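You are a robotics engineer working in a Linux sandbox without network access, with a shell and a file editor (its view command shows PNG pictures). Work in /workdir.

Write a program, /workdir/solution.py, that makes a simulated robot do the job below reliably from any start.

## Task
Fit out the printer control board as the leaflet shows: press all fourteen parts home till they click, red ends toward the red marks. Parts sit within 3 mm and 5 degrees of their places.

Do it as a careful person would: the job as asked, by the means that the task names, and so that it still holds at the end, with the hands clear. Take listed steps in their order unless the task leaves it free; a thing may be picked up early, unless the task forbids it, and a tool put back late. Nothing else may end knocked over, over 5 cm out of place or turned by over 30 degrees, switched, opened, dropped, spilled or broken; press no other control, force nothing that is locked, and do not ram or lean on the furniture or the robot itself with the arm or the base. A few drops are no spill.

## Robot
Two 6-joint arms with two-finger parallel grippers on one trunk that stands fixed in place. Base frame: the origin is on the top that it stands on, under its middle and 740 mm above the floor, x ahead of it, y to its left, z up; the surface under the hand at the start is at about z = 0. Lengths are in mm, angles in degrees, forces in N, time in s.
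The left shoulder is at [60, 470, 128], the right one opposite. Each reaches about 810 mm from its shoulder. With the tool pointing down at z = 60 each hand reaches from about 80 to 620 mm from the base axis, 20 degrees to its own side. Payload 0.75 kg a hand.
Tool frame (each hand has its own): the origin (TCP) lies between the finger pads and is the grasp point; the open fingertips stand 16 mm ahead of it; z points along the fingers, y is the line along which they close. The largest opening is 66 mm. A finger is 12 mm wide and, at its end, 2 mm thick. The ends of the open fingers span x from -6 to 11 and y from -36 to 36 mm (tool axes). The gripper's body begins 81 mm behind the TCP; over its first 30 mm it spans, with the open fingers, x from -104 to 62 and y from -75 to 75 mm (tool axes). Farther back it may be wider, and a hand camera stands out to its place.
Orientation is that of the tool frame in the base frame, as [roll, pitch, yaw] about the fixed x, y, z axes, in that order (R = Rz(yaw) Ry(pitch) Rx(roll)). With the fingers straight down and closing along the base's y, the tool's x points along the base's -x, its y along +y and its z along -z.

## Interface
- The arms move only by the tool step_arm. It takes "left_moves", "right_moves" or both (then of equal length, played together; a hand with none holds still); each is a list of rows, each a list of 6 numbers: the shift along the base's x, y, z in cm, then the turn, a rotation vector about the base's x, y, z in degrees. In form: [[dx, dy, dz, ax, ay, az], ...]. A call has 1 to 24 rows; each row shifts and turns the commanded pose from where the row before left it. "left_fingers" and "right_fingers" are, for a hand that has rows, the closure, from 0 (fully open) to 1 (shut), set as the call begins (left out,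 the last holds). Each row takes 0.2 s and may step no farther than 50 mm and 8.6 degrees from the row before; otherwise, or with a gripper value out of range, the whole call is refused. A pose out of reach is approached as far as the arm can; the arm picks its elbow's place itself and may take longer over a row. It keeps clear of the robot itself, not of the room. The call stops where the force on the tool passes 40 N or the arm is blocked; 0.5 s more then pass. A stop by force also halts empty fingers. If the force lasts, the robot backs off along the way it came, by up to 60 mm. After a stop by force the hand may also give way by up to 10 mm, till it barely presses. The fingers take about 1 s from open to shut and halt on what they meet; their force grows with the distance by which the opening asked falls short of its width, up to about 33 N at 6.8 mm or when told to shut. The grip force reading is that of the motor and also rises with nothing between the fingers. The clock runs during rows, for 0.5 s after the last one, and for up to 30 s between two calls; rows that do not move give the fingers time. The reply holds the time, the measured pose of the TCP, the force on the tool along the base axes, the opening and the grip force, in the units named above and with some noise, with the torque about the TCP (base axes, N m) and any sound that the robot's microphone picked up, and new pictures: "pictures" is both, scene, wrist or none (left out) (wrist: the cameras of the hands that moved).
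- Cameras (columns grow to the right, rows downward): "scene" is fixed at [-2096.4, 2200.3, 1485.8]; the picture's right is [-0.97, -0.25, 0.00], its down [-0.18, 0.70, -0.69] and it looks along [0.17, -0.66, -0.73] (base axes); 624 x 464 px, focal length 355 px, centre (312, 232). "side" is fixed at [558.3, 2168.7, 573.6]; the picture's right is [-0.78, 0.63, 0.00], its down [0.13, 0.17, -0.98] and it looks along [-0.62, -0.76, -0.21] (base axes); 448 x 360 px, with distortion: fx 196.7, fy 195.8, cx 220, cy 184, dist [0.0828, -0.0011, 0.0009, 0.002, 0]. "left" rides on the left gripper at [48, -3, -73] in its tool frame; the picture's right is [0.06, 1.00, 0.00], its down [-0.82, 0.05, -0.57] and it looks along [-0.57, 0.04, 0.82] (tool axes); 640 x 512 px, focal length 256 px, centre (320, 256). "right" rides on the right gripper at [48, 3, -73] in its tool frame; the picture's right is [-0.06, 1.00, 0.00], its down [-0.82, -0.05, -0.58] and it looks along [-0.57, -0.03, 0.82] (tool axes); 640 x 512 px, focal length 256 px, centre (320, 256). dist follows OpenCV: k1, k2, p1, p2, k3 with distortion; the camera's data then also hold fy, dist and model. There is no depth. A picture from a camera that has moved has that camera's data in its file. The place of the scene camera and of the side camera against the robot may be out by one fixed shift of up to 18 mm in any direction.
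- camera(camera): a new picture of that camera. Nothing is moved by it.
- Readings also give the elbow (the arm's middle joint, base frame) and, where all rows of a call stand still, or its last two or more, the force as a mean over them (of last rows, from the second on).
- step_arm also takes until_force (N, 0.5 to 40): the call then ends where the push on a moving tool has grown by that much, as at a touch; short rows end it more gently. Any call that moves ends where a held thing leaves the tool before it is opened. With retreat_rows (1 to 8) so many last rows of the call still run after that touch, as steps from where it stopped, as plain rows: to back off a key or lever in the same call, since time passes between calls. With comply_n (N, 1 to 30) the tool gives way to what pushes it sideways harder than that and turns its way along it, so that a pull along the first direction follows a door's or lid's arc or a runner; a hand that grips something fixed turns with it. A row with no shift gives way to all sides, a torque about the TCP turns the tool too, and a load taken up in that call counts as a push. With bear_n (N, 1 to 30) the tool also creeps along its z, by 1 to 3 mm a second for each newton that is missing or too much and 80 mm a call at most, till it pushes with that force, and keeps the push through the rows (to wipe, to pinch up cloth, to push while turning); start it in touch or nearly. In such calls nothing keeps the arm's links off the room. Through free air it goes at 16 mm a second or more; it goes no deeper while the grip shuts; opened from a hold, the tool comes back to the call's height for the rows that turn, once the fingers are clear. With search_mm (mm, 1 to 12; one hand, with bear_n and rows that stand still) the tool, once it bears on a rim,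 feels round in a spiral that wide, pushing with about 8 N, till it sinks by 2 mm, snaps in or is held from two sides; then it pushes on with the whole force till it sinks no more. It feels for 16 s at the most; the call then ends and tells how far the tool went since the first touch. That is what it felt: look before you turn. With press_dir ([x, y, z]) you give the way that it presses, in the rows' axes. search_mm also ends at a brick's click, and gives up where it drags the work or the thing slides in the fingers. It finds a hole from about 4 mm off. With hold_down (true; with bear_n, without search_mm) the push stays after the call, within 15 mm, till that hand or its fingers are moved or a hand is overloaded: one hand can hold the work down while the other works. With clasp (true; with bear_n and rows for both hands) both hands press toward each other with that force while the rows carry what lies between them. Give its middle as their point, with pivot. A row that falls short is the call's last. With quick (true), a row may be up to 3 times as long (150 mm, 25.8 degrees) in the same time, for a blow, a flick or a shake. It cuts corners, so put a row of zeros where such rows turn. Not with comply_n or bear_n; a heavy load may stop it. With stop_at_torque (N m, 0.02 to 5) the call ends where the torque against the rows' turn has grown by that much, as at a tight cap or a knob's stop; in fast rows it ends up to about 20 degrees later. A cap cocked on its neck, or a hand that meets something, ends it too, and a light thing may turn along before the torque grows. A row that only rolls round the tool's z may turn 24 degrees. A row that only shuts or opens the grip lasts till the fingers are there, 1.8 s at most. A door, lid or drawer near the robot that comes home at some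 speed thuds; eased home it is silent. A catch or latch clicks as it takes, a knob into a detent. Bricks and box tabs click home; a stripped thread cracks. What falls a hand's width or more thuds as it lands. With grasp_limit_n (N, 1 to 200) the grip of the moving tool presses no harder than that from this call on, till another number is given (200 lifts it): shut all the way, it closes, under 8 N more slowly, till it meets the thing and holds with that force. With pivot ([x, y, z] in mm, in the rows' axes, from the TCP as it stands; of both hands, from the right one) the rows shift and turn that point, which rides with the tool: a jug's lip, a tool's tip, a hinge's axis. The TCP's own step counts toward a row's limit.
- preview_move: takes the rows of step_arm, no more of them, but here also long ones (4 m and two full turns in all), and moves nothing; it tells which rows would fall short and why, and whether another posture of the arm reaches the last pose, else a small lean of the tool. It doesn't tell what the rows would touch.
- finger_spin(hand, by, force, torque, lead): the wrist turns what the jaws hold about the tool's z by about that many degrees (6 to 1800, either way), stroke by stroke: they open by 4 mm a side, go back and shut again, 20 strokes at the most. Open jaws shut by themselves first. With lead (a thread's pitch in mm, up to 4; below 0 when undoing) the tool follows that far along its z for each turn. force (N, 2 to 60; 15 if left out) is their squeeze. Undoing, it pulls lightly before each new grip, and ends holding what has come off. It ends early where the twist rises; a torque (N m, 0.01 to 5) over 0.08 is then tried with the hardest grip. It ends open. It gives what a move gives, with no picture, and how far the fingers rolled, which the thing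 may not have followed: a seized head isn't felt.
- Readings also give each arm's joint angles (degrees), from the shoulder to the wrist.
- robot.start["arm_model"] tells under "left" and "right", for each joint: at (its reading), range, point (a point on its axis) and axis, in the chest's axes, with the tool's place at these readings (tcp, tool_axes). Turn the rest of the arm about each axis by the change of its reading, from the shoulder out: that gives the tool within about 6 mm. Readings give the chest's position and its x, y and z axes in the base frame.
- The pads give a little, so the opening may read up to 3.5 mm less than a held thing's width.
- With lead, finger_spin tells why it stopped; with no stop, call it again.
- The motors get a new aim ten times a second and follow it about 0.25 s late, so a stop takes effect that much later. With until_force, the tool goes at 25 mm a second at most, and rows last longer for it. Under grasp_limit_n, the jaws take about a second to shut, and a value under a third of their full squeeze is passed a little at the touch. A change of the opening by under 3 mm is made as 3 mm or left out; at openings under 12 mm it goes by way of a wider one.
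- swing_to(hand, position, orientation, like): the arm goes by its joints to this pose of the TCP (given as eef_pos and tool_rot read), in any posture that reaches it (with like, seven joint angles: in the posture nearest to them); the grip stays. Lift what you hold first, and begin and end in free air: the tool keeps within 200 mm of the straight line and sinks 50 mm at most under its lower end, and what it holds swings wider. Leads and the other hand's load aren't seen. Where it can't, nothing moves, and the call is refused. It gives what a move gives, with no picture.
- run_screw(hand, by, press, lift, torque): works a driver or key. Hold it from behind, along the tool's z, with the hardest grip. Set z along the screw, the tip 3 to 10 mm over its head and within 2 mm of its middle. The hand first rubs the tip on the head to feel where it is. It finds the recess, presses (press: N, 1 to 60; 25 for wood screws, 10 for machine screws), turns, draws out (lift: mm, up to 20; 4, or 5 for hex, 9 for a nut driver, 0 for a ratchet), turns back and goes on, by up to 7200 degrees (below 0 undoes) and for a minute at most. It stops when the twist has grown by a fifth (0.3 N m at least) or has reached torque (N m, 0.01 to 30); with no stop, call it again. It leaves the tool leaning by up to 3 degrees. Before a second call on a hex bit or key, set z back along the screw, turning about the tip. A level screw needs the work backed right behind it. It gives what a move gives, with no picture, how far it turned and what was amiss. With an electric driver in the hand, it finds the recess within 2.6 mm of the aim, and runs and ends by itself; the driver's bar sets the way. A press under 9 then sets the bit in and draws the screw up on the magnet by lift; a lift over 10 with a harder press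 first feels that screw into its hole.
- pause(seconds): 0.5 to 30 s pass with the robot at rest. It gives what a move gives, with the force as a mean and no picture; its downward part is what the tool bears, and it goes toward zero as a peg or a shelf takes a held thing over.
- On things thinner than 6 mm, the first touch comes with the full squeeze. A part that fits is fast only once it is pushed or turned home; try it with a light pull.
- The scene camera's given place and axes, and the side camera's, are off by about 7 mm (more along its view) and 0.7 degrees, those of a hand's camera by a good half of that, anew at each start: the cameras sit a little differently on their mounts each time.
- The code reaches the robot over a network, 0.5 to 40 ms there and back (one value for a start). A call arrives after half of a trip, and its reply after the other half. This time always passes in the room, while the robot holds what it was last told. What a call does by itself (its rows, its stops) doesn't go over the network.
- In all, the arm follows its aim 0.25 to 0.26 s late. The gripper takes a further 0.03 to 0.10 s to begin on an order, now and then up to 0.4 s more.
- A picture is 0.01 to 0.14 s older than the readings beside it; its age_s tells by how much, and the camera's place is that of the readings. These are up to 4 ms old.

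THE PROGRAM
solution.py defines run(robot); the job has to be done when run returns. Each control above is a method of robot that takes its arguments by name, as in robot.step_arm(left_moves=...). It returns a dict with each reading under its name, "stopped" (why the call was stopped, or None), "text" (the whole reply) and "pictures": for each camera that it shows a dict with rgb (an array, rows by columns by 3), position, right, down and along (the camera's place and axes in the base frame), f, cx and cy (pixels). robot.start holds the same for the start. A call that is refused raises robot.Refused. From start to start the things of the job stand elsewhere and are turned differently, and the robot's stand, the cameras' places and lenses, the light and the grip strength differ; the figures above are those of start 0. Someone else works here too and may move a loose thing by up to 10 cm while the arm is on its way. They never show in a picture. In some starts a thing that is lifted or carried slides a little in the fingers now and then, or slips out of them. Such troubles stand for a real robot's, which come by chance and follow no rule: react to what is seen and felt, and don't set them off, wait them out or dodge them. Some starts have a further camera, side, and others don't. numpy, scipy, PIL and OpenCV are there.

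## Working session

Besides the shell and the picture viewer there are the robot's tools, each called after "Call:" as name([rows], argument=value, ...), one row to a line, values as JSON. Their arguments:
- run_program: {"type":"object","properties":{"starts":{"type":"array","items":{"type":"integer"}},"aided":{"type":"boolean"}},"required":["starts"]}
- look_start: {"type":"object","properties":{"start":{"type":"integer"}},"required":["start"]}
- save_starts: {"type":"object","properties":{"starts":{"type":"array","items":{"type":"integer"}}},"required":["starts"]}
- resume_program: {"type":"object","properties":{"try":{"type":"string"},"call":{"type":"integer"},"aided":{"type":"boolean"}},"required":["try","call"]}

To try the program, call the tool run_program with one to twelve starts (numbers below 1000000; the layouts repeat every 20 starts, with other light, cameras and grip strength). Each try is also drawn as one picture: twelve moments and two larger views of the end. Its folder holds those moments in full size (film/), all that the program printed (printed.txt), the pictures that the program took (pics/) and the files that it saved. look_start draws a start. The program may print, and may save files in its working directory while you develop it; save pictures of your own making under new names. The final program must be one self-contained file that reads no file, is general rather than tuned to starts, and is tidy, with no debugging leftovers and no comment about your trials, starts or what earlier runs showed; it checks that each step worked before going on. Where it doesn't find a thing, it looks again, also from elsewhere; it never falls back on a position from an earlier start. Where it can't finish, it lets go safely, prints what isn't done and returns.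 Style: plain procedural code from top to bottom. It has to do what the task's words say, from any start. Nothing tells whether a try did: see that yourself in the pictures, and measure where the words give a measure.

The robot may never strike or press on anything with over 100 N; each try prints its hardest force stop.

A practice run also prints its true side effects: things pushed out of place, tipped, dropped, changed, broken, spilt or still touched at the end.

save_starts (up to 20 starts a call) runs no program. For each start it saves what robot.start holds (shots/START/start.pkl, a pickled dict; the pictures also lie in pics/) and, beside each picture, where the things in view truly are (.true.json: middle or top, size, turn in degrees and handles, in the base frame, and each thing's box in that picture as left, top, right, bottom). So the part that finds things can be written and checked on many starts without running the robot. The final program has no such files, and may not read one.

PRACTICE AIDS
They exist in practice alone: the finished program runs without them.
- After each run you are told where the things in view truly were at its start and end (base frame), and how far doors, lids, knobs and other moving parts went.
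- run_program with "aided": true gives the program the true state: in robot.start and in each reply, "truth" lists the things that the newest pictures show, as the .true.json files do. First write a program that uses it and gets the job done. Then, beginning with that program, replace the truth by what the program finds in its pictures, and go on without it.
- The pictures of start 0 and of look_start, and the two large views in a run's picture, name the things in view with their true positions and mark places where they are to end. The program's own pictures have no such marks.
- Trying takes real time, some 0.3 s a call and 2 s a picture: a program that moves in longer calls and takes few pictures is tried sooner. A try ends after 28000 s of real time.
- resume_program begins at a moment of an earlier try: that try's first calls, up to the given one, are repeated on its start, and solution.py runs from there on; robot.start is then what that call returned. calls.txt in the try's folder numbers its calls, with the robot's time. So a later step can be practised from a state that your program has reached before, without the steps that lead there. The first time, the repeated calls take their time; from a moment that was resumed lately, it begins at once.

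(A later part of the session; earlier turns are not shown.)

```bash
cd /workdir && cat src/a_geo.py src/b_models.py src/h_survey.py
```

```text
import cv2
import numpy as np
from scipy.spatial import ConvexHull
from scipy.spatial.transform import Rotation

inv = np.linalg.inv
norm = np.linalg.norm


# Poses and solids. Lengths are in mm, angles in degrees; a pose is a 4 x 4 matrix.

def frame(p=(0, 0, 0), turn=(0, 0, 0)):
    """Pose from a shift and a rotation vector."""
    T = np.eye(4)
    T[:3, :3] = cv2.Rodrigues(np.radians(np.array(turn, float)))[0]
    T[:3, 3] = p
    return T


def twist(T):
    """Shift and rotation vector of a pose, as six numbers."""
    return np.r_[T[:3, 3], Rotation.from_matrix(T[:3, :3]).as_rotvec(degrees=True)]


def apply(T, points):
    return np.asarray(points, float) @ T[:3, :3].T + T[:3, 3]


def raised(T, by):
    return frame((0, 0, by)) @ T


def hull(points, paint):
    """A convex solid: its corners, its face planes and its paint."""
    points = np.array(points, float)
    return points, np.unique(ConvexHull(points).equations.round(4) + 0.0, axis=0), paint


def box(x, y, sx, sy, z0, z1, paint, bevel=0.0):
    half = np.array([sx, sy, z1 - z0]) / 2
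    corners = np.array([(a, b, c) for a in (-1, 1) for b in (-1, 1) for c in (-1, 1)])
    cuts = bevel * (1 - np.eye(3)) if bevel else np.zeros((1, 3))
    return hull(np.vstack([corners * (half - cut) for cut in cuts]) + (x, y, (z0 + z1) / 2), paint)


def drum(x, y, diameter, z0, z1, paint, sides=16):
    angles = np.arange(sides) * 2 * np.pi / sides
    return hull([(x + diameter / 2 * np.cos(a), y + diameter / 2 * np.sin(a), z) for a in angles for z in (z0, z1)], paint)


def shell(x, y, sx, sy, wall, z0, z1, paint):
    return ([box(x + a * (sx - wall) / 2, y, wall, sy, z0, z1, paint) for a in (-1, 1)]
            + [box(x, y + a * (sy - wall) / 2, sx - 2 * wall, wall, z0, z1, paint) for a in (-1, 1)])


def corners_of(solids):
    return np.vstack([solid[0] for solid in solids])


def moved(solids, T):
    return [(apply(T, points), planes @ inv(T), paint) for points, planes, paint in solids]


def loosely(T, point, shift, turn):
    """Spread of a pose in its own frame, from spreads of a shift and of a turn about one of its points along the outer axes."""
    A = np.zeros((6, 6))
    A[:3, :3] = A[3:, 3:] = T[:3, :3].T
    A[:3, 3:] = np.radians(np.cross(np.array(point, float), T[:3, :3])).T
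    return A @ np.diag(np.r_[shift, turn] ** 2.0) @ A.T


# What the things look like.

BLACK, SILVER, RED, YELLOW, GREEN, BLUE, PURPLE, LIME, ORANGE, GOLD, SOCKET, PRINT, WOOD, MAT = range(14)
PAINTS = np.array([(52, 48, 44), (195, 182, 162), (205, 50, 42), (250, 220, 55), (82, 168, 80), (58, 95, 175), (100, 48, 108),
                   (150, 165, 98), (210, 113, 48), (180, 130, 60), (75, 72, 70), (215, 205, 185), (205, 175, 115), (80, 100, 130)], 'f')


def header(count, y):
    """Two rows of pins with their plastic strips."""
    return ([box(0, s * y, 2.54 * count, 2.5, 5.6, 8.1, BLACK) for s in (-1, 1)]
            + [box((k - (count - 1) / 2) * 2.54, s * y, 0.7, 0.7, 0, 10.1, GOLD) for s in (-1, 1) for k in range(count)])


def fuse(paint):
    return dict(size=(19, 5.5, 19), key=paint, fine=[], depth=6.5, grips=[(0, 19, (0, 0, 13.5), True)],
                solids=[box(0, 0, 19, 5.5, 6.5, 19, paint, 0.7)] + [box(s * 4.55, 0, 5.1, 0.8, 0, 7, SILVER) for s in (-1, 1)])


# A part's frame has its origin at the pin tips, z up and x toward the red end. 'depth' is how far it goes into its
# socket; a grip is the axis that the fingers close along, the width there, the place of the fingertips, and whether
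# the part can be pressed home in it.
KINDS = {
    'display': dict(size=(46, 32, 15.7), key=LIME, fine=header(12, 14), depth=5.6, grips=[(0, 46, (0, 0, 3.5), True), (1, 32, (0, 0, 3), False)], solids=[
        box(0, 0, 46, 32, 8.1, 9.7, BLUE), box(-1.9, 0, 38.2, 23, 9.7, 15.55, BLACK), box(-1.9, 0, 35, 20.2, 15.55, 15.7, LIME),
        box(20.6, 0, 4.6, 18, 9.7, 12.3, RED)]),
    'processor': dict(size=(53, 26, 13.6), key=RED, fine=header(15, 11.5), depth=5.6, grips=[(0, 52, (0, 0, 3.5), True), (1, 26, (0, 0, 3), False)], solids=[
        box(0, 0, 52, 26, 8.1, 9.7, BLACK), box(6.1, 0, 18, 17.2, 9.7, 13, SILVER), box(22.3, 0, 6.9, 18, 9.7, 11.5, RED),
        box(-23.1, 0, 7.6, 8.8, 9.7, 13.6, SILVER)]),
    'driver': dict(size=(20.5, 15.5, 22.9), key=BLUE, fine=header(8, 6.35), depth=5.6, grips=[(1, 10.1, (-1, 0, 14), True), (0, 12.7, (-1.7, 0, 16), True)], solids=[
        box(0, 0, 20.5, 15.5, 8.1, 9.7, PURPLE), box(-1.7, 0, 12.7, 10.1, 9.7, 11.9, BLUE), box(7.9, 0, 4.3, 9.3, 9.7, 12.4, RED),
        *[box(-1.7, 2.25 * k, 12.7, 1.1, 11.9, 22.9, BLUE) for k in range(-2, 3)]]),
    'relay': dict(size=(22, 16, 30), key=BLUE, fine=[], depth=8, grips=[(0, 22, (0, 0, 16), True), (1, 16, (0, 0, 16), True)], solids=[
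        box(0, 0, 22, 16, 8, 30, BLUE, 0.8), *[box(6 * s, 0, 0.8, 6, 0, 8, GOLD) for s in (-1, 1)]]),
    'yellow fuse': fuse(YELLOW),
    'red fuse': fuse(RED),
    'knob': dict(size=(18, 18, 16.3), key=SILVER, fine=[], depth=10, grips=[(0, 18, (0, 0, 5), True)], solids=[
        drum(0, 0, 17.8, 0, 16, BLACK), drum(0, 0, 14.2, 16, 16.3, SILVER)]),
    'terminal': dict(size=(17, 14, 24.5), key=GREEN, fine=[], depth=8, grips=[(0, 17, (0, 0, 14), True), (1, 14, (0, 0, 14), True)], solids=[
        box(0, 0, 17, 14, 8, 24, GREEN, 0.5), box(0, 0, 14.8, 7, 0, 9, GREEN, 0.5),
        *[box(5.1 * k, 4.6 * s, 2.85, 2.85, 24, 24.6 if s else 24.1, ORANGE if s else BLACK) for k in (-1, 0, 1) for s in (-1, 0, 1)]])}


def outline_of(kind, T):
    return apply(T, corners_of(KINDS[kind]['solids'] + KINDS[kind]['fine']))


# The board's frame has its origin in the middle of the printed face, x toward the drivers and y toward the fuses.
# The sockets in the order of the leaflet's steps, the low parts of a step first: the kind of part, the middle of the mouth, and the part's turn.
SOCKETS = [('display', (-42, -8, 8.4), -90), ('processor', (-2, -26, 8.4), -90),
           *[('driver', (34, y, 8.4), 180) for y in (75, 37, -1, -39)],
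           ('red fuse', (-4, 80, 8.5), 90), ('yellow fuse', (-38, 80, 8.5), 90), ('relay', (-10, 42, 10), 90), ('relay', (-42, 42, 10), 90),
           ('knob', (-42, -52, 20), 0), *[('terminal', (x, -84, 10), 90) for x in (40, 2, -36)]]
BOARD_HEIGHT = 20
BOARD = [box(0, 0, 143.6, 229.6, -18, -9, WOOD), box(0, 0, 124, 208, -1.6, 0, PRINT),
         box(-42, -35, 18, 4, 0, 0.1, RED), box(-2, -56, 18, 4, 0, 0.1, RED),
         box(-38, 80, 14, 26, 0, 0.1, YELLOW), box(-4, 80, 14, 26, 0, 0.1, RED),
         box(-38, 80, 6.8, 20.4, 0, 8.5, SOCKET), box(-4, 80, 6.8, 20.4, 0, 8.5, SOCKET),
         box(-56, -8, 5.6, 33.4, 0, 8.4, SOCKET), box(-28, -8, 5.6, 33.4, 0, 8.4, SOCKET),
         box(-13.4, -26, 5.6, 41.1, 0, 8.4, SOCKET), box(9.4, -26, 5.6, 41.1, 0, 8.4, SOCKET),
         box(-42, -52, 12, 12, 0, 7, SILVER), drum(-42, -52, 5, 7, 20, SILVER, 8),
         *[solid for y in (75, 37, -1, -39) for solid in (
             box(18, y, 4, 14, 0, 0.1, RED), drum(34, y, 5, 0, 6, SOCKET, 8),
             box(34, y - 6.35, 23.3, 5.6, 0, 8.4, SOCKET), box(34, y + 6.35, 23.3, 5.6, 0, 8.4, SOCKET))],
         *[box(x, y, 15.2, 9.6, 0, 10, SOCKET) for x in (-10, -42) for y in (36, 48)],
         *[solid for x in (40, 2, -36) for solid in shell(x, -84, 11.4, 19.4, 2.4, 0, 10, GREEN)]]

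# The rest of the work place, in the same frame: the mats, the rack's plate and holders, and the scrap tray.
MATS = [box(-10, 10, 300, 500, -20, -18, MAT), box(-10, 480, 300, 420, -20, -18, MAT)]
PLATE = box(-5, -175, 250, 44, -20, -15, SOCKET)
FIXTURES = ([box(x, -175, width, 21, -15, -6, SOCKET) for x, width in ((94, 13), (42, 13), (-9, 13), (-65, 8), (-110, 8))]
            + shell(5, 336, 87, 112, 5, -18, 4, RED))
GROUND = [box(0, 30, 220, 330, -19, -18, MAT)]

# The foot and the post between the arms, in the base frame.
MAST = [box(0, 0, 100, 100, 0, 80, BLACK), box(-40, 0, 130, 50, 80, 400, BLACK)]


def fingers(gap):
    """The fingers' four bars, in the tool's frame."""
    return [hull([(edge + slant * d + w * (width + widening * d), s * (gap / 2 + y), 16 - d) for d in (0, 54) for w in (0, 1)
                  for y in (0.105 * d, 1.44 + thickening * d)], BLACK)
            for s in (-1, 1) for edge, slant, width, widening, thickening in ((8.29, 0.194, -9.6, 0, 0.448), (-1.63, -0.379, 9, -0.011, 0.422))]


def knuckles(gap):
    """The fingers' roots, drawn generously."""
    return ([hull([(x, s * (gap / 2 + y), z) for y in (3, 26) for x, z in ((6, -26), (17, -26), (28, -42), (28, -58), (6, -58))], BLACK) for s in (-1, 1)]
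            + [box(-6, s * (gap / 2 + 14), 50, 24, -72, -34, BLACK) for s in (-1, 1)])


# Surveying the table.

SPOTS = np.array([(x, y, 8) for x in range(30, 571, 15) for y in range(-450, 421, 15)], float)


def measure_leaflet(job):
    """Finds the leaflet's foot, where the table's shade gives way to white paper."""
    ahead, across = np.meshgrid(np.arange(145.0, 215), np.arange(-110, 111, 4.0), indexing='ij')
    places = apply(job['board'], np.stack([ahead, across, np.full(ahead.shape, -BOARD_HEIGHT)], -1))
    feet = []
    for arm in job['arms']:
        for shot in arm['shots']:
            shot = place_shot(arm, shot)
            shown = [in_sight(shot, column) == 1 for column in places.transpose(1, 0, 2)]
            if sum(shown) > 12:
                profile = np.median(sample(shot['rgb'], project(shot['lens'], apply(inv(shot['pose']), places[:, shown])) - 0.5).min(2), axis=1)
                feet.append(ahead[np.argmax(profile[4:] - profile[:-4]), 0] - 4)
    if len(feet) > 2:
        job['leaflet'] = np.median(feet)


def spots_in_view(arm, camera):
    """Which spots of the table a camera pose shows well."""
    uv = project(arm['lens'], apply(inv(camera), SPOTS))
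    u, v = np.clip(uv, 0, np.array(arm['clear'].shape[::-1]) - 1).astype(int).T
    return arm['clear'][v, u] & (norm(SPOTS - camera[:3, 3], axis=1) < min(350, 1.35 * camera[2, 3]))


def survey_views(job, arm):
    shot = [shot for shot in arm['shots'] if shot['gap'] > 60][-1]
    arm.update(lens=shot['lens'], clear=~grow(np.pad(shot['hidden'], 1, constant_values=True), 16)[1:-1, 1:-1])
    boxes = obstacles(job)
    views = [viewing(arm, np.array([x, y, 0]), 250, yaw, tilt, slant=7) for x in range(70, 561, 70) for y in range(-385, 386, 70)
             for yaw, tilt in ((0, 0), (0, -15), (90, 0), (-90, 0), (180, 12), (-50 * SIDE[arm['hand']], -15))]
    return [(T, spots_in_view(arm, T @ arm['mount'])) for T in views if usable_view(job, arm, boxes, T, 90)]


def on_the_table(job, places):
    """Whether a loose part can be at these places."""
    x, y, _ = np.moveaxis(apply(inv(job['board']), places), -1, 0)
    return ((abs(x) > 62) | (abs(y) > 106)) & (x < job['leaflet'] + 35) & (norm(places[..., :2], axis=-1) > 50) & (places[..., 0] > 0)


def look_from(job, arm, T):
    """Takes a picture of the table with open fingers, and notes where the table is plain."""
    take_turn(job, arm)
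    travel(job, arm, T, picture=True, **{arm['hand'] + '_fingers': 0.0})
    shot = take_shot(arm)
    C = inv(shot['pose'])
    tone = cv2.GaussianBlur(np.log(shot['rgb'] + 25), (0, 0), 1.5)
    busy = norm(np.dstack([cv2.Sobel(tone, -1, 1, 0), cv2.Sobel(tone, -1, 0, 1)]), axis=2) / 8 > 0.05
    places = np.dstack([MAP_PLACES, np.full(MAP_SHAPE, floor_of(job))])
    u, v = np.moveaxis(np.clip(project(shot['lens'], apply(C, places)), 0, np.array(busy.shape[::-1]) - 1).astype(int), -1, 0)
    shown = arm['clear'][v, u] & (norm(places - shot['pose'][:3, 3], axis=2) < 1.5 * shot['pose'][2, 3])
    job['plain'][shown] = ~grow(busy, 1)[v, u][shown]
    job['free'] = cv2.distanceTransform(job['plain'].astype('u1'), cv2.DIST_L2, 3) * CELL
    return weigh_colours(shot, floor_of(job) + 1, [(board_solids(job), C @ job['board'])])


def note_part(job, part):
    """Lists a loose part, unless a better sight of that place is listed."""
    part['trust'] = part['rating'] + 2 * np.log(part['pixels'])
    rivals = [other for other in job['loose'] if same_place(other, part)]
    if all(other['trust'] < part['trust'] for other in rivals):
        job['loose'] = [other for other in job['loose'] if not any(other is rival for rival in rivals)] + [part]


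def open_sockets(job):
    return [index for index in range(len(SOCKETS)) if index not in job['seated']]


def kinds_to_find(job):
    return sorted({SOCKETS[index][0] for index in open_sockets(job)})


def survey(job, enough, least):
    """Looks at what has been seen least, till enough parts are listed or a view would show less than so many new spots."""
    while not enough():
        worth = 0.15 ** job['looked'] * on_the_table(job, SPOTS)
        gain, arm, T = max(((worth[seen].sum() * (1 if arm is job['active'] else 0.7), arm, T) for arm in job['arms'] for T, seen in arm['views']),
                           key=lambda view: view[0])
        if gain < least:
            return
        shot = look_from(job, arm, T)
        job['looked'] += spots_in_view(arm, T @ arm['mount'])
        found = find_parts(shot, kinds_to_find(job), floor_of(job) + 1,
                           lambda place: on_the_table(job, place) and norm(place - shot['pose'][:3, 3]) < 380)
        for part in without_doubles([part for part in found if part['rating'] > 5.5]):
            if part['rating'] > 6.3:
                note_part(job, part)


def listed(job, kind, trust):
    return [part for part in job['loose'] if part['kind'] == kind and part['trust'] > trust]


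def forget(job, part):
    job['loose'] = [other for other in job['loose'] if other is not part]


def close_views(job, arm, place):
    """Two views of a place from different sides."""
    boxes, views = obstacles(job), []
    offset = job['chance'].uniform(0, 30)
    for distance in (150, 175, 205, 240):
        for yaw in np.arange(0, 360, 30) + offset:
            for tilt, roll in ((-10, 0), (0, 0), (12, 0), (28, 0), (0, 18), (0, -18), (-22, 0), (-12, 18), (-12, -18), (40, 0)):
                T = viewing(arm, place, distance, yaw, tilt, roll, 16)
                if usable_view(job, arm, boxes, T, 55):
                    ray = (T @ arm['mount'])[:3, 3] - place
                    views.append((T, ray / norm(ray), backward(arm['hand'], T), distance))
        if len(views) > 20:
            break
    pairs = [(6 * min(norm(a[1] - b[1]), 0.65) + 5 * (min(a[1][2], 0.88) + min(b[1][2], 0.88)) - (a[3] + b[3]) / 80
              - (abs(a[2] - b[2]).max() + 0.3 * abs(a[2] - arm['q']).max()) / 100 + job['chance'].uniform(0, 0.3), a[0], b[0]) for a in views for b in views]
    return max(pairs, key=lambda pair: pair[0])[1:] if pairs else ()


def examine(job, arm, part):
    """Looks closely at a listed part from two sides and lists what is there. Gives the part anew, or None."""
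    kind, place = part['kind'], middle(part['kind'], part['pose'])
    shots = [look_from(job, arm, T) for T in close_views(job, arm, place)]
    forget(job, part)
    guesses = [guess for shot in shots for guess in find_parts(shot, kinds_to_find(job), floor_of(job) + 1,
                                                               lambda at: norm(at[:2] - place[:2]) < 50) if guess['rating'] > 4]
    guesses = [guess for guess in guesses if guess['weight'] > max(other['weight'] for other in guesses if same_place(other, guess)) - 0.6]
    found = []
    for guess in guesses + [part]:
        level, lean = grounded(job, guess['kind'], guess['pose'])
        views = [view for view in (judge(shot, guess['kind'], guess['pose'], lean) for shot in shots) if view]
        if not views:
            continue
        ratings = [view['rating'] for view in views] + [2]
        T = blend([(level, on_table(guess['kind'], level, (9, 9, 1.1), (lean + 0.5, lean + 0.5, 20)))] + [(view['pose'], view['doubt']) for view in views])
        found.append(dict(kind=guess['kind'], pose=T, rating=0.7 * max(ratings) + 0.3 * sorted(ratings)[-2], pixels=views[0]['pixels'],
                          weight=np.mean([view['weight'] for view in views]) - 0.5 * (len(views) < 2)))
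    found = without_doubles([other for other in found if other['rating'] > 6])
    nearest = min([other for other in found if other['kind'] == kind], default=None, key=lambda other: norm(middle(kind, other['pose']) - place))
    if nearest:
        job['loose'] = [other for other in job['loose'] if not same_place(other, nearest)]
        note_part(job, nearest)
    for other in found:
        if other is not nearest:
            note_part(job, other)
    return nearest
```

```bash
cd /workdir && cat src/c_vis.py src/d_find.py
```

```text
# Drawing the models and fitting them to pictures.

def render(bodies, lens, window, scale, up):
    """Draws (solids, pose in the camera) pairs. Gives inverse depth, face number, and each face's body, paint and shade."""
    f, cx, cy = lens
    u0, v0, u1, v1 = window
    xs = (((np.arange(round((u1 - u0) * scale)) + 0.5) / scale + u0 - cx) / f).astype('f')
    ys = (((np.arange(round((v1 - v0) * scale)) + 0.5) / scale + v0 - cy) / f).astype('f')
    near = np.zeros((len(ys), len(xs)), 'f')
    face = np.zeros(near.shape, np.int32)
    owners, paints, shades = [-1], [0], [0]
    for index, (solids, T) in enumerate(bodies):
        for points, planes, paint in solids:
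            q = points @ T[:3, :3].T + T[:3, 3]
            if q[:, 2].max() < 1:
                continue
            q = q[:, :2] / np.maximum(q[:, 2:], 1e-3)
            i0, i1 = np.searchsorted(xs, (q[:, 0].min(), q[:, 0].max()))
            j0, j1 = np.searchsorted(ys, (q[:, 1].min(), q[:, 1].max()))
            if i0 == i1 or j0 == j1:
                continue
            n = planes[:, :3] @ T[:3, :3].T
            d = planes[:, 3] - n @ T[:3, 3] + 1e-7
            front = d > 0
            if not front.any():
                continue
            k = (-n / d[:, None]).astype('f')
            w = (k[:, :1] * xs[i0:i1])[:, None, :] + (k[:, 1:2] * ys[j0:j1] + k[:, 2:])[:, :, None]
            entry = w[front].min(0)
            hit = (entry > w[~front].max(0)) & (entry > near[j0:j1, i0:i1])
            near[j0:j1, i0:i1][hit] = entry[hit]
            face[j0:j1, i0:i1][hit] = len(owners) + w[:, hit][front].argmin(0)
            owners += [index] * int(front.sum())
            paints += [paint] * int(front.sum())
            shades += list(0.62 + 0.38 * np.clip(n[front] @ up, -0.4, 1))
    return near, face, np.array(owners), np.array(paints), np.array(shades, 'f')[:, None]


def cover_of(shot, bodies):
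    height, width = shot['rgb'].shape[:2]
    face = render(bodies, shot['lens'], (0, 0, width, height), 0.5, shot['up'])[1]
    return cv2.resize((face > 0).astype('u1'), (width, height), interpolation=cv2.INTER_NEAREST) > 0


def project(lens, points):
    return points[..., :2] / np.maximum(points[..., 2:], 1e-3) * lens[0] + lens[1:]


def window_of(shot, solids, T, margin):
    uv = project(shot['lens'], apply(T, corners_of(solids)))
    size = shot['rgb'].shape[1::-1]
    return (*np.clip(uv.min(0) - margin, 0, size).astype(int), *np.clip(uv.max(0) + margin + 1, 0, size).astype(int))


def fill_in(image, known, sigma):
    """The image with its unknown pixels filled from the known ones around them."""
    known = known.astype('f')[..., None]
    total, weight = image * known, known + 0
    for s, share in ((sigma, 1e-2), (4 * sigma, 1e-4)):
        total = total + share * cv2.GaussianBlur(image * known, (0, 0), s)
        weight = weight + share * cv2.GaussianBlur(known, (0, 0), s)[..., None]
    return total / (weight + 1e-9)


def grow(mask, by):
    return cv2.dilate(mask.astype('u1'), cv2.getStructuringElement(cv2.MORPH_ELLIPSE, (2 * by + 1,) * 2)) > 0


def sample(image, uv):
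    return cv2.remap(image, uv.astype('f'), None, cv2.INTER_LINEAR, borderMode=cv2.BORDER_REPLICATE)


def match_edges(shot, solids, T, others, reach, scale, own_colours=False):
    """Finds the edges of the drawn body in the picture, each along its normal."""
    window = u0, v0, u1, v1 = window_of(shot, solids, T, reach + 6)
    if min(u1 - u0, v1 - v0) < 12:
        return None
    near, face, owners, paints, shades = render([(solids, T)] + others, shot['lens'], window, scale, shot['up'])
    colours = PAINTS[paints] * shades
    real = shot['rgb'][v0:v1, u0:u1]
    size = (u1 - u0, v1 - v0)
    small = cv2.resize(face, size, interpolation=cv2.INTER_NEAREST_EXACT)
    hidden = shot['hidden'][v0:v1, u0:u1]
    if own_colours:
        clean = cv2.morphologyEx(small.astype('f'), cv2.MORPH_GRADIENT, np.ones((3, 3))) == 0
        trust = (np.where(clean, 1, 0.15) * (small > 0) * ~hidden).ravel()
        count = np.bincount(small.ravel(), trust, len(colours))[:, None]
        total = np.stack([np.bincount(small.ravel(), trust * real[..., c].ravel(), len(colours)) for c in range(3)], 1)
        alike = (paints[:, None] == paints) & (owners[:, None] == owners)
        colours = colours * (alike @ total + 8 * colours) / (alike @ (count * colours) + 8 * colours + 1e-3)
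        colours = ((total + 3 * colours) / (count + 3)).astype('f')
    drawn = cv2.resize(colours[face], size, interpolation=cv2.INTER_AREA)
    cover = cv2.resize((face > 0).astype('f'), size, interpolation=cv2.INTER_AREA)
    if cover.min() < 1:
        drawn += (1 - cover[..., None]) * fill_in(real, ~grow((cover > 0) | hidden, min(reach, 3)), 2)
    drawn = cv2.GaussianBlur(drawn, (0, 0), 0.7)
    gx, gy = cv2.Sobel(drawn, -1, 1, 0) / 8, cv2.Sobel(drawn, -1, 0, 1) / 8
    xx, xy, yy = (gx * gx).sum(2), (gx * gy).sum(2), (gy * gy).sum(2)
    strength = np.sqrt(xx + yy)
    angle = 0.5 * np.arctan2(2 * xy, xx - yy)
    nearest = cv2.resize(cv2.dilate(near, np.ones((2 * scale + 1,) * 2)), size, interpolation=cv2.INTER_NEAREST_EXACT)
    own = cv2.resize(cv2.dilate(near * (owners[face] == 0), np.ones((2 * scale + 1,) * 2)), size, interpolation=cv2.INTER_NEAREST_EXACT)
    usable = (strength > 5) & (own > 0) & (own == nearest) & ~grow(hidden, 2)
    usable[:3] = usable[-3:] = usable[:, :3] = usable[:, -3:] = False
    v, u = np.nonzero(usable)
    if len(u) < 20:
        return None
    uv, n = np.c_[u, v].astype('f'), np.c_[np.cos(angle[v, u]), np.sin(angle[v, u])]
    ridge = np.flatnonzero(strength[v, u] >= sample(strength, np.stack([uv + n, uv - n], 1)).max(1))
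    ridge = ridge[::len(ridge) // 1500 + 1]
    if len(ridge) < 12:
        return None
    u, v, uv, n = u[ridge], v[ridge], uv[ridge], n[ridge]
    along = np.c_[-n[:, 1], n[:, 0]]

    def slopes(image, half):
        line = uv[:, None] + np.arange(-half, half + 0.1, 0.5)[None, :, None] * n[:, None]
        profile = sum(sample(image, line + k * along[:, None]) for k in (-1, 0, 1)) / 3
        return profile[:, 2:] - profile[:, :-2], profile.mean((1, 2))

    wanted, level = slopes(drawn, 2.5)
    seen, light = slopes(real, 2.5 + reach)
    seen = np.lib.stride_tricks.sliding_window_view(seen, wanted.shape[1], axis=1)
    energy = (wanted ** 2).sum((1, 2))[:, None] + 1e-3
    floor = energy * (0.3 * (light + 20) / (level + 20))[:, None] ** 2
    fit = np.einsum('nkcs,nsc->nk', seen, wanted) / np.sqrt(energy * ((seen ** 2).sum((2, 3)) + floor + 150))
    shifts = np.arange(-reach, reach + 0.1, 0.5)
    k = (fit * np.exp(-0.3 * (shifts / reach) ** 2))[:, 1:-1].argmax(1) + 1
    a, b, c = (fit[np.arange(len(k)), k + j] for j in (-1, 0, 1))
    offset = shifts[k] + 0.5 * np.clip(0.5 * (a - c) / np.minimum(a - 2 * b + c, -1e-6), -1, 1)
    weight = np.clip((b - 0.35) / 0.45, 0, 1) ** 2
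    rays = np.c_[(uv + [u0 + 0.5, v0 + 0.5] - shot['lens'][1:]) / shot['lens'][0], np.ones(len(uv))]
    pull = np.c_[n, -(n * rays[:, :2]).sum(1)] * (shot['lens'][0] * own[v, u])[:, None] @ T[:3, :3]
    points = apply(inv(T), rays / own[v, u][:, None])
    return dict(J=np.c_[pull, np.radians(np.cross(points, pull))], offset=offset, weight=weight,
                drawn=drawn, real=real, inside=(own > 0) & ~hidden)


def fit_pose(shot, solids, T, spread, reaches, others=(), scale=1, own_colours=False, prior=None):
    """Refines a body's pose in the camera. Gives the pose, the share of its edges that fit, and the information matrix."""
    prior = T if prior is None else prior
    stiff = np.diag(1 / np.array(spread, float) ** 2) if np.ndim(spread) == 1 else inv(spread)
    for reach in reaches:
        m = match_edges(shot, solids, T, list(others), reach, scale, own_colours and reach <= 3)
        if m is None:
            return prior, 0.0, np.zeros((6, 6))
        x, back = np.zeros(6), twist(inv(T) @ prior)
        for tolerance in np.array([1, 0.7, 0.5, 0.35, 0.25, 0.25]) * reach + 0.2:
            w = 0.3 * m['weight'] / (1 + ((m['offset'] - m['J'] @ x) / tolerance) ** 2) ** 2
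            information = m['J'].T @ (m['J'] * w[:, None])
            x = np.linalg.solve(information + stiff, m['J'].T @ (w * m['offset']) + stiff @ back)
        T = T @ frame(x[:3], x[3:])
    return T, float(np.mean(m['weight'] * (abs(m['offset'] - m['J'] @ x) < 0.8))), information


def contrast(image, known, sigma):
    """Log colour less its local mean, and zero where unknown."""
    log, known = np.log(image + 25), known.astype('f')[..., None]
    mean = cv2.GaussianBlur(log * known, (0, 0), sigma) / (cv2.GaussianBlur(known, (0, 0), sigma)[..., None] + 1e-4)
    return cv2.GaussianBlur((log - mean) * known, (0, 0), 0.8)


def ground_point(shot, uv, height):
    ray = shot['pose'][:3, :3] @ np.r_[(np.array(uv) - shot['lens'][1:]) / shot['lens'][0], 1]
    return shot['pose'][:3, 3] + ray * (height - shot['pose'][2, 3]) / min(ray[2], -0.05)


def search_pose(shot, solids, ground, guesses):
    """Rough poses of a large flat body in the camera, where its drawing best matches the picture; the best first."""
    height, width = shot['hidden'].shape
    size = (width // 4, height // 4)
    real = contrast(cv2.resize(shot['rgb'], size, interpolation=cv2.INTER_AREA), cv2.resize(shot['hidden'].astype('f'), size) < 0.01, 5)

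    def slid(T, reach):
        C = inv(shot['pose']) @ T
        near, face, owners, paints, shades = render([(solids, C), (ground, C)], shot['lens'], (0, 0, width, height), 0.25, shot['up'])
        own = (owners[face] == 0) & ~shot['hidden'][2::4, 2::4]
        if own.sum() < 200:
            return 0, T
        drawn = contrast((PAINTS[paints] * shades)[face], face > 0, 5)
        match = cv2.matchTemplate(np.pad(real, ((reach, reach), (reach, reach), (0, 0))), drawn, cv2.TM_CCORR) / norm(drawn)
        _, score, _, at = cv2.minMaxLoc(match)
        uv = 4 * np.argwhere(own).mean(0)[::-1]
        return score, frame(ground_point(shot, uv + 4 * (np.array(at) - reach), T[2, 3]) - ground_point(shot, uv, T[2, 3])) @ T

    found = sorted((slid(slid(T, 20)[1], 6) for T in guesses), key=lambda f: -f[0])[:3]
    for step in (1, 1, 0.6, 0.4, 0.25):
        for change in np.diag([0, 0, 14, 4, 4, 4])[2:] * step:
            found = [max(f, *[slid(f[1] @ frame(s * change[:3], s * change[3:]), 4) for s in (-1, 1)], key=lambda f: f[0]) for f in found]
    return [inv(shot['pose']) @ T for score, T in sorted(found, key=lambda f: -f[0])]


# Finding loose parts.

UPRIGHT, ON_FACE, ON_END = (0, 0, 0), (90, 0, 0), (0, 90, 0)
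RESTS = {'display': [(UPRIGHT, 360)], 'processor': [(UPRIGHT, 360)], 'knob': [(UPRIGHT, 1)],
         'driver': [(UPRIGHT, 360), ((101.6, 0, 0), 360), ((-101.6, 0, 0), 360), ((0, -99.5, 0), 360)],
         'relay': [(UPRIGHT, 180), (ON_FACE, 360), (ON_END, 360)], 'terminal': [(UPRIGHT, 180), (ON_FACE, 360), (ON_END, 360)],
         'yellow fuse': [(ON_FACE, 360)], 'red fuse': [(ON_FACE, 360)]}


def paint_costs():
    """For each colour, on a grid, and each paint: how unlikely that paint is to look so, with shade and glare."""
    colours = np.log(np.stack(np.meshgrid(*[np.arange(24, 276, 8, dtype='f')] * 3, indexing='ij'), -1))
    costs = np.full((32, 32, 32, GOLD + 1), 8, 'f')
    for paint in range(GOLD + 1):
        for gain in np.exp(np.arange(-1, 0.5, 0.1)):
            for glare in (0, 10, 22, 36, 52, 70, 90, 115, 145, 180):
                seen = np.log(np.minimum(gain * PAINTS[paint] + glare * np.array([1, 0.96, 0.9]), 255) + 20).astype('f')
                cost = ((colours - seen) ** 2).sum(-1) / 0.11 ** 2 + (np.log(gain / 0.85) / 0.36) ** 2 + (glare / 14) ** 0.6
                costs[..., paint] = np.minimum(costs[..., paint], cost)
    return costs


PAINT_COSTS = paint_costs()


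def middle(kind, T):
    return apply(T, (0, 0, KINDS[kind]['size'][2] / 2))


def resting(kind, rest, place, yaw):
    """Pose of a part that rests this way with its middle over this place."""
    T = frame(turn=rest) @ frame((0, 0, -KINDS[kind]['size'][2] / 2))
    return frame(place, (0, 0, yaw)) @ raised(T, -outline_of(kind, T)[:, 2].min())


def costs_of(image):
    cells = np.clip(image / 8, 0, 31).astype(int)
    return PAINT_COSTS[cells[..., 0], cells[..., 1], cells[..., 2]]


def weigh_colours(shot, floor, scenery):
    """Notes for each paint how much better it explains each pixel than the table round that pixel does."""
    image = cv2.GaussianBlur(shot['rgb'], (0, 0), 0.6)
    covered = shot['hidden'] | grow(cover_of(shot, scenery), 2)
    pixels = shot['lens'][0] / (shot['pose'][2, 3] - floor)
    small = cv2.resize(image, None, fx=0.25, fy=0.25, interpolation=cv2.INTER_AREA)
    known = cv2.resize(covered.astype('f'), small.shape[1::-1], interpolation=cv2.INTER_AREA) == 0
    small = np.where(known[..., None], small, fill_in(small, known, 3)).astype('u1')
    plain = cv2.resize(cv2.medianBlur(small, int(9 * pixels) * 2 + 1), image.shape[1::-1])
    change = np.log((image + 20) / (plain.astype('f') + 20))
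    light = change.mean(2)
    tint = ((change - light[..., None]) ** 2).sum(2)
    strange = np.minimum(tint / 0.07 ** 2 + (light / np.where(light > 0, 0.12, 0.2)) ** 2, 10)
    full = (strange[..., None] - costs_of(image)).astype('f') * ~covered[..., None]
    half = (full[::2, ::2] + full[1::2, ::2] + full[::2, 1::2] + full[1::2, 1::2]) / 4
    return dict(shot, scenery=scenery, pixels=pixels, support=full,
                maps={scale: np.pad(m, ((40, 40), (40, 40), (0, 0))) for scale, m in ((1, full), (0.5, half))})


def overlap(shot, kind, T, reach):
    """Slides the drawn part over the evidence. Gives the best sum in square mm, its mean, and the pose shifted level to there."""
    solids, C = KINDS[kind]['solids'], inv(shot['pose'])
    centre = apply(C, middle(kind, T))
    pixels = shot['lens'][0] / centre[2]
    scale = 1 if pixels < 1.6 else 0.5
    u0, v0, u1, v1 = window_of(shot, solids, C @ T, 1)
    u0, v0, u1, v1 = u0 // 2 * 2, v0 // 2 * 2, u1 // 2 * 2, v1 // 2 * 2
    if min(u1 - u0, v1 - v0) < 6:
        return -1e9, 0, T
    near, face, owners, paints, shades = render([(solids, C @ T)], shot['lens'], (u0, v0, u1, v1), scale, shot['up'])
    slide = min(int(reach * pixels * scale) + 1, 40)
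    patch = shot['maps'][scale][int(v0 * scale) + 40 - slide:int(v1 * scale) + 40 + slide, int(u0 * scale) + 40 - slide:int(u1 * scale) + 40 + slide]
    drawn = np.where(face > 0, paints[face], -1)
    total = sum(cv2.matchTemplate(np.ascontiguousarray(patch[..., paint]), (drawn == paint).astype('f'), cv2.TM_CCORR) for paint in set(paints[1:]))
    _, best, _, at = cv2.minMaxLoc(total + np.zeros((2 * slide + 1,) * 2, 'f'))
    place = ground_point(shot, project(shot['lens'], centre) + (np.array(at) - slide) / scale, middle(kind, T)[2])
    return best / (pixels * scale) ** 2, best / max((face > 0).sum(), 1), frame(place - middle(kind, T)) @ T


def in_sight(shot, points):
    """The share of these points that the picture shows."""
    u, v = project(shot['lens'], apply(inv(shot['pose']), points)).T
    height, width = shot['hidden'].shape
    inside = (u > 2) & (u < width - 2) & (v > 2) & (v < height - 2)
    return (~shot['hidden'][v[inside].astype(int), u[inside].astype(int)]).sum() / len(u)


def fit_part(shot, kind, T, scenery, spread, reaches, by_size=0.03):
    """Refines a part's pose by its edges. Gives the pose, the share of edges that fit, and how sure this picture alone is."""
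    C, centre = inv(shot['pose']), (0, 0, KINDS[kind]['size'][2] / 2)
    seen, edges, information = fit_pose(shot, KINDS[kind]['solids'], C @ T, spread, reaches, scenery, 2, True)
    ray = np.r_[apply(inv(seen), (0, 0, 0)) - centre, 0, 0, 0] * by_size
    doubt = inv(information + np.eye(6) / 900) + np.outer(ray, ray) + loosely(T, centre, [0.2] * 3, [1.2] * 3)
    return shot['pose'] @ seen, edges, doubt


def blend(estimates):
    """The mean of (pose, spread) pairs."""
    T = estimates[-1][0]
    total = sum(inv(spread) for _, spread in estimates)
    x = np.linalg.solve(total, sum(inv(spread) @ twist(inv(T) @ pose) for pose, spread in estimates))
    return T @ frame(x[:3], x[3:])


def on_table(kind, T, shift, turn):
    return loosely(T, (0, 0, KINDS[kind]['size'][2] / 2), shift, turn)


def judge(shot, kind, T, lean=1):
    """Refines a guess and rates it by its edges, its colours, and how well its main colour keeps within its outline."""
    solids, C = KINDS[kind]['solids'], inv(shot['pose'])
    if in_sight(shot, apply(T, corners_of(solids))) < 0.6:
        return None
    pixels = shot['lens'][0] / apply(C, middle(kind, T))[2]
    T, edges, doubt = fit_part(shot, kind, T, shot['scenery'], on_table(kind, T, (3, 3, 1), (lean, lean, 10)), (4, 3, 2) if pixels > 1.4 else (3, 2))
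    score, mean, _ = overlap(shot, kind, T, 0)
    if mean < 0.5:
        return None
    window = u0, v0, u1, v1 = window_of(shot, solids, C @ T, 9)
    inside = grow(render([(solids, C @ T)], shot['lens'], window, 1, shot['up'])[1] > 0, 1)
    ring = grow(inside, int(3 * pixels) + 1) & ~inside & ~shot['hidden'][v0:v1, u0:u1]
    spill = np.maximum(shot['support'][v0:v1, u0:u1, KINDS[kind]['key']], 0)[ring].sum() / (ring.sum() + 1)
    rating = mean + 5.6 * edges - 1.6 * spill
    if kind == 'knob':
        cap = apply(C @ T, [(x, y, 16.3) for x in np.arange(-3.5, 4) for y in np.arange(-3.5, 4)])
        shine = sample(shot['rgb'], project(shot['lens'], cap)[None] - 0.5).mean(2)
        rating -= 12 * max(0.85 - shine.min() / (shine.max() + 1), 0)
    return dict(kind=kind, pose=T, doubt=doubt, rating=rating, weight=np.log(score) + 1.3 * edges, pixels=pixels)


def guess_poses(shot, kind, uv, floor):
    """The best few ways for a part to lie with its main colour at a place in the picture."""
    spot = corners_of([s for s in KINDS[kind]['solids'] if s[2] == KINDS[kind]['key']]).mean(0)
    tried = []
    for rest, period in RESTS[kind]:
        ring = []
        for yaw in range(0, period, 20):
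            T = resting(kind, rest, (0, 0, floor), yaw)
            ring.append(overlap(shot, kind, frame(ground_point(shot, uv, apply(T, spot)[2]) - apply(T, spot)) @ T, 7))
        tried += [t for k, t in enumerate(ring) if t[1] > 0.8 and t[0] >= max(ring[k - 1][0], ring[(k + 1) % len(ring)][0])]
    tried.sort(key=lambda t: -t[0])
    poses = []
    for score, mean, T in tried[:7]:
        if score > 0.7 * tried[0][0]:
            about = frame(middle(kind, T))
            poses.append(max([(score, mean, T)] + [overlap(shot, kind, about @ frame(turn=(0, 0, turn)) @ inv(about) @ T, 2) for turn in (7, -7)],
                             key=lambda t: t[0])[2])
    return poses


def find_parts(shot, kinds, floor, wanted):
    """Rated guesses at parts of these kinds in a picture, at places that pass the test 'wanted'."""
    found = []
    for kind in kinds:
        blobs = cv2.GaussianBlur(np.maximum(shot['support'][..., KINDS[kind]['key']], 0), (0, 0), (1.5 if kind == 'processor' else 3.5) * shot['pixels'])
        peaks = (blobs == cv2.dilate(blobs, np.ones((int(16 * shot['pixels']),) * 2))) & (blobs > 1.2)
        peaks = [(u, v) for v, u in sorted(zip(*np.nonzero(peaks)), key=lambda at: -blobs[at]) if wanted(ground_point(shot, (u, v), floor + 10))]
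        found += [judge(shot, kind, T) for uv in peaks[:12] for T in guess_poses(shot, kind, uv, floor)]
    return [part for part in found if part]


def without_doubles(found):
    kept = []
    for part in sorted(found, key=lambda p: -p['weight']):
        if not any(same_place(other, part) for other in kept):
            kept.append(part)
    return kept


def same_place(a, b):
    """Whether the middle of one part lies in or close to the other."""
    for part, other in ((a, b), (b, a)):
        size = np.array(KINDS[part['kind']]['size'])
        at = np.r_[middle(other['kind'], other['pose'])[:2], middle(part['kind'], part['pose'])[2]]
        if (abs(apply(inv(part['pose']), at) - (0, 0, size[2] / 2)) < size / 2 + 3).all():
            return True
    return False
```

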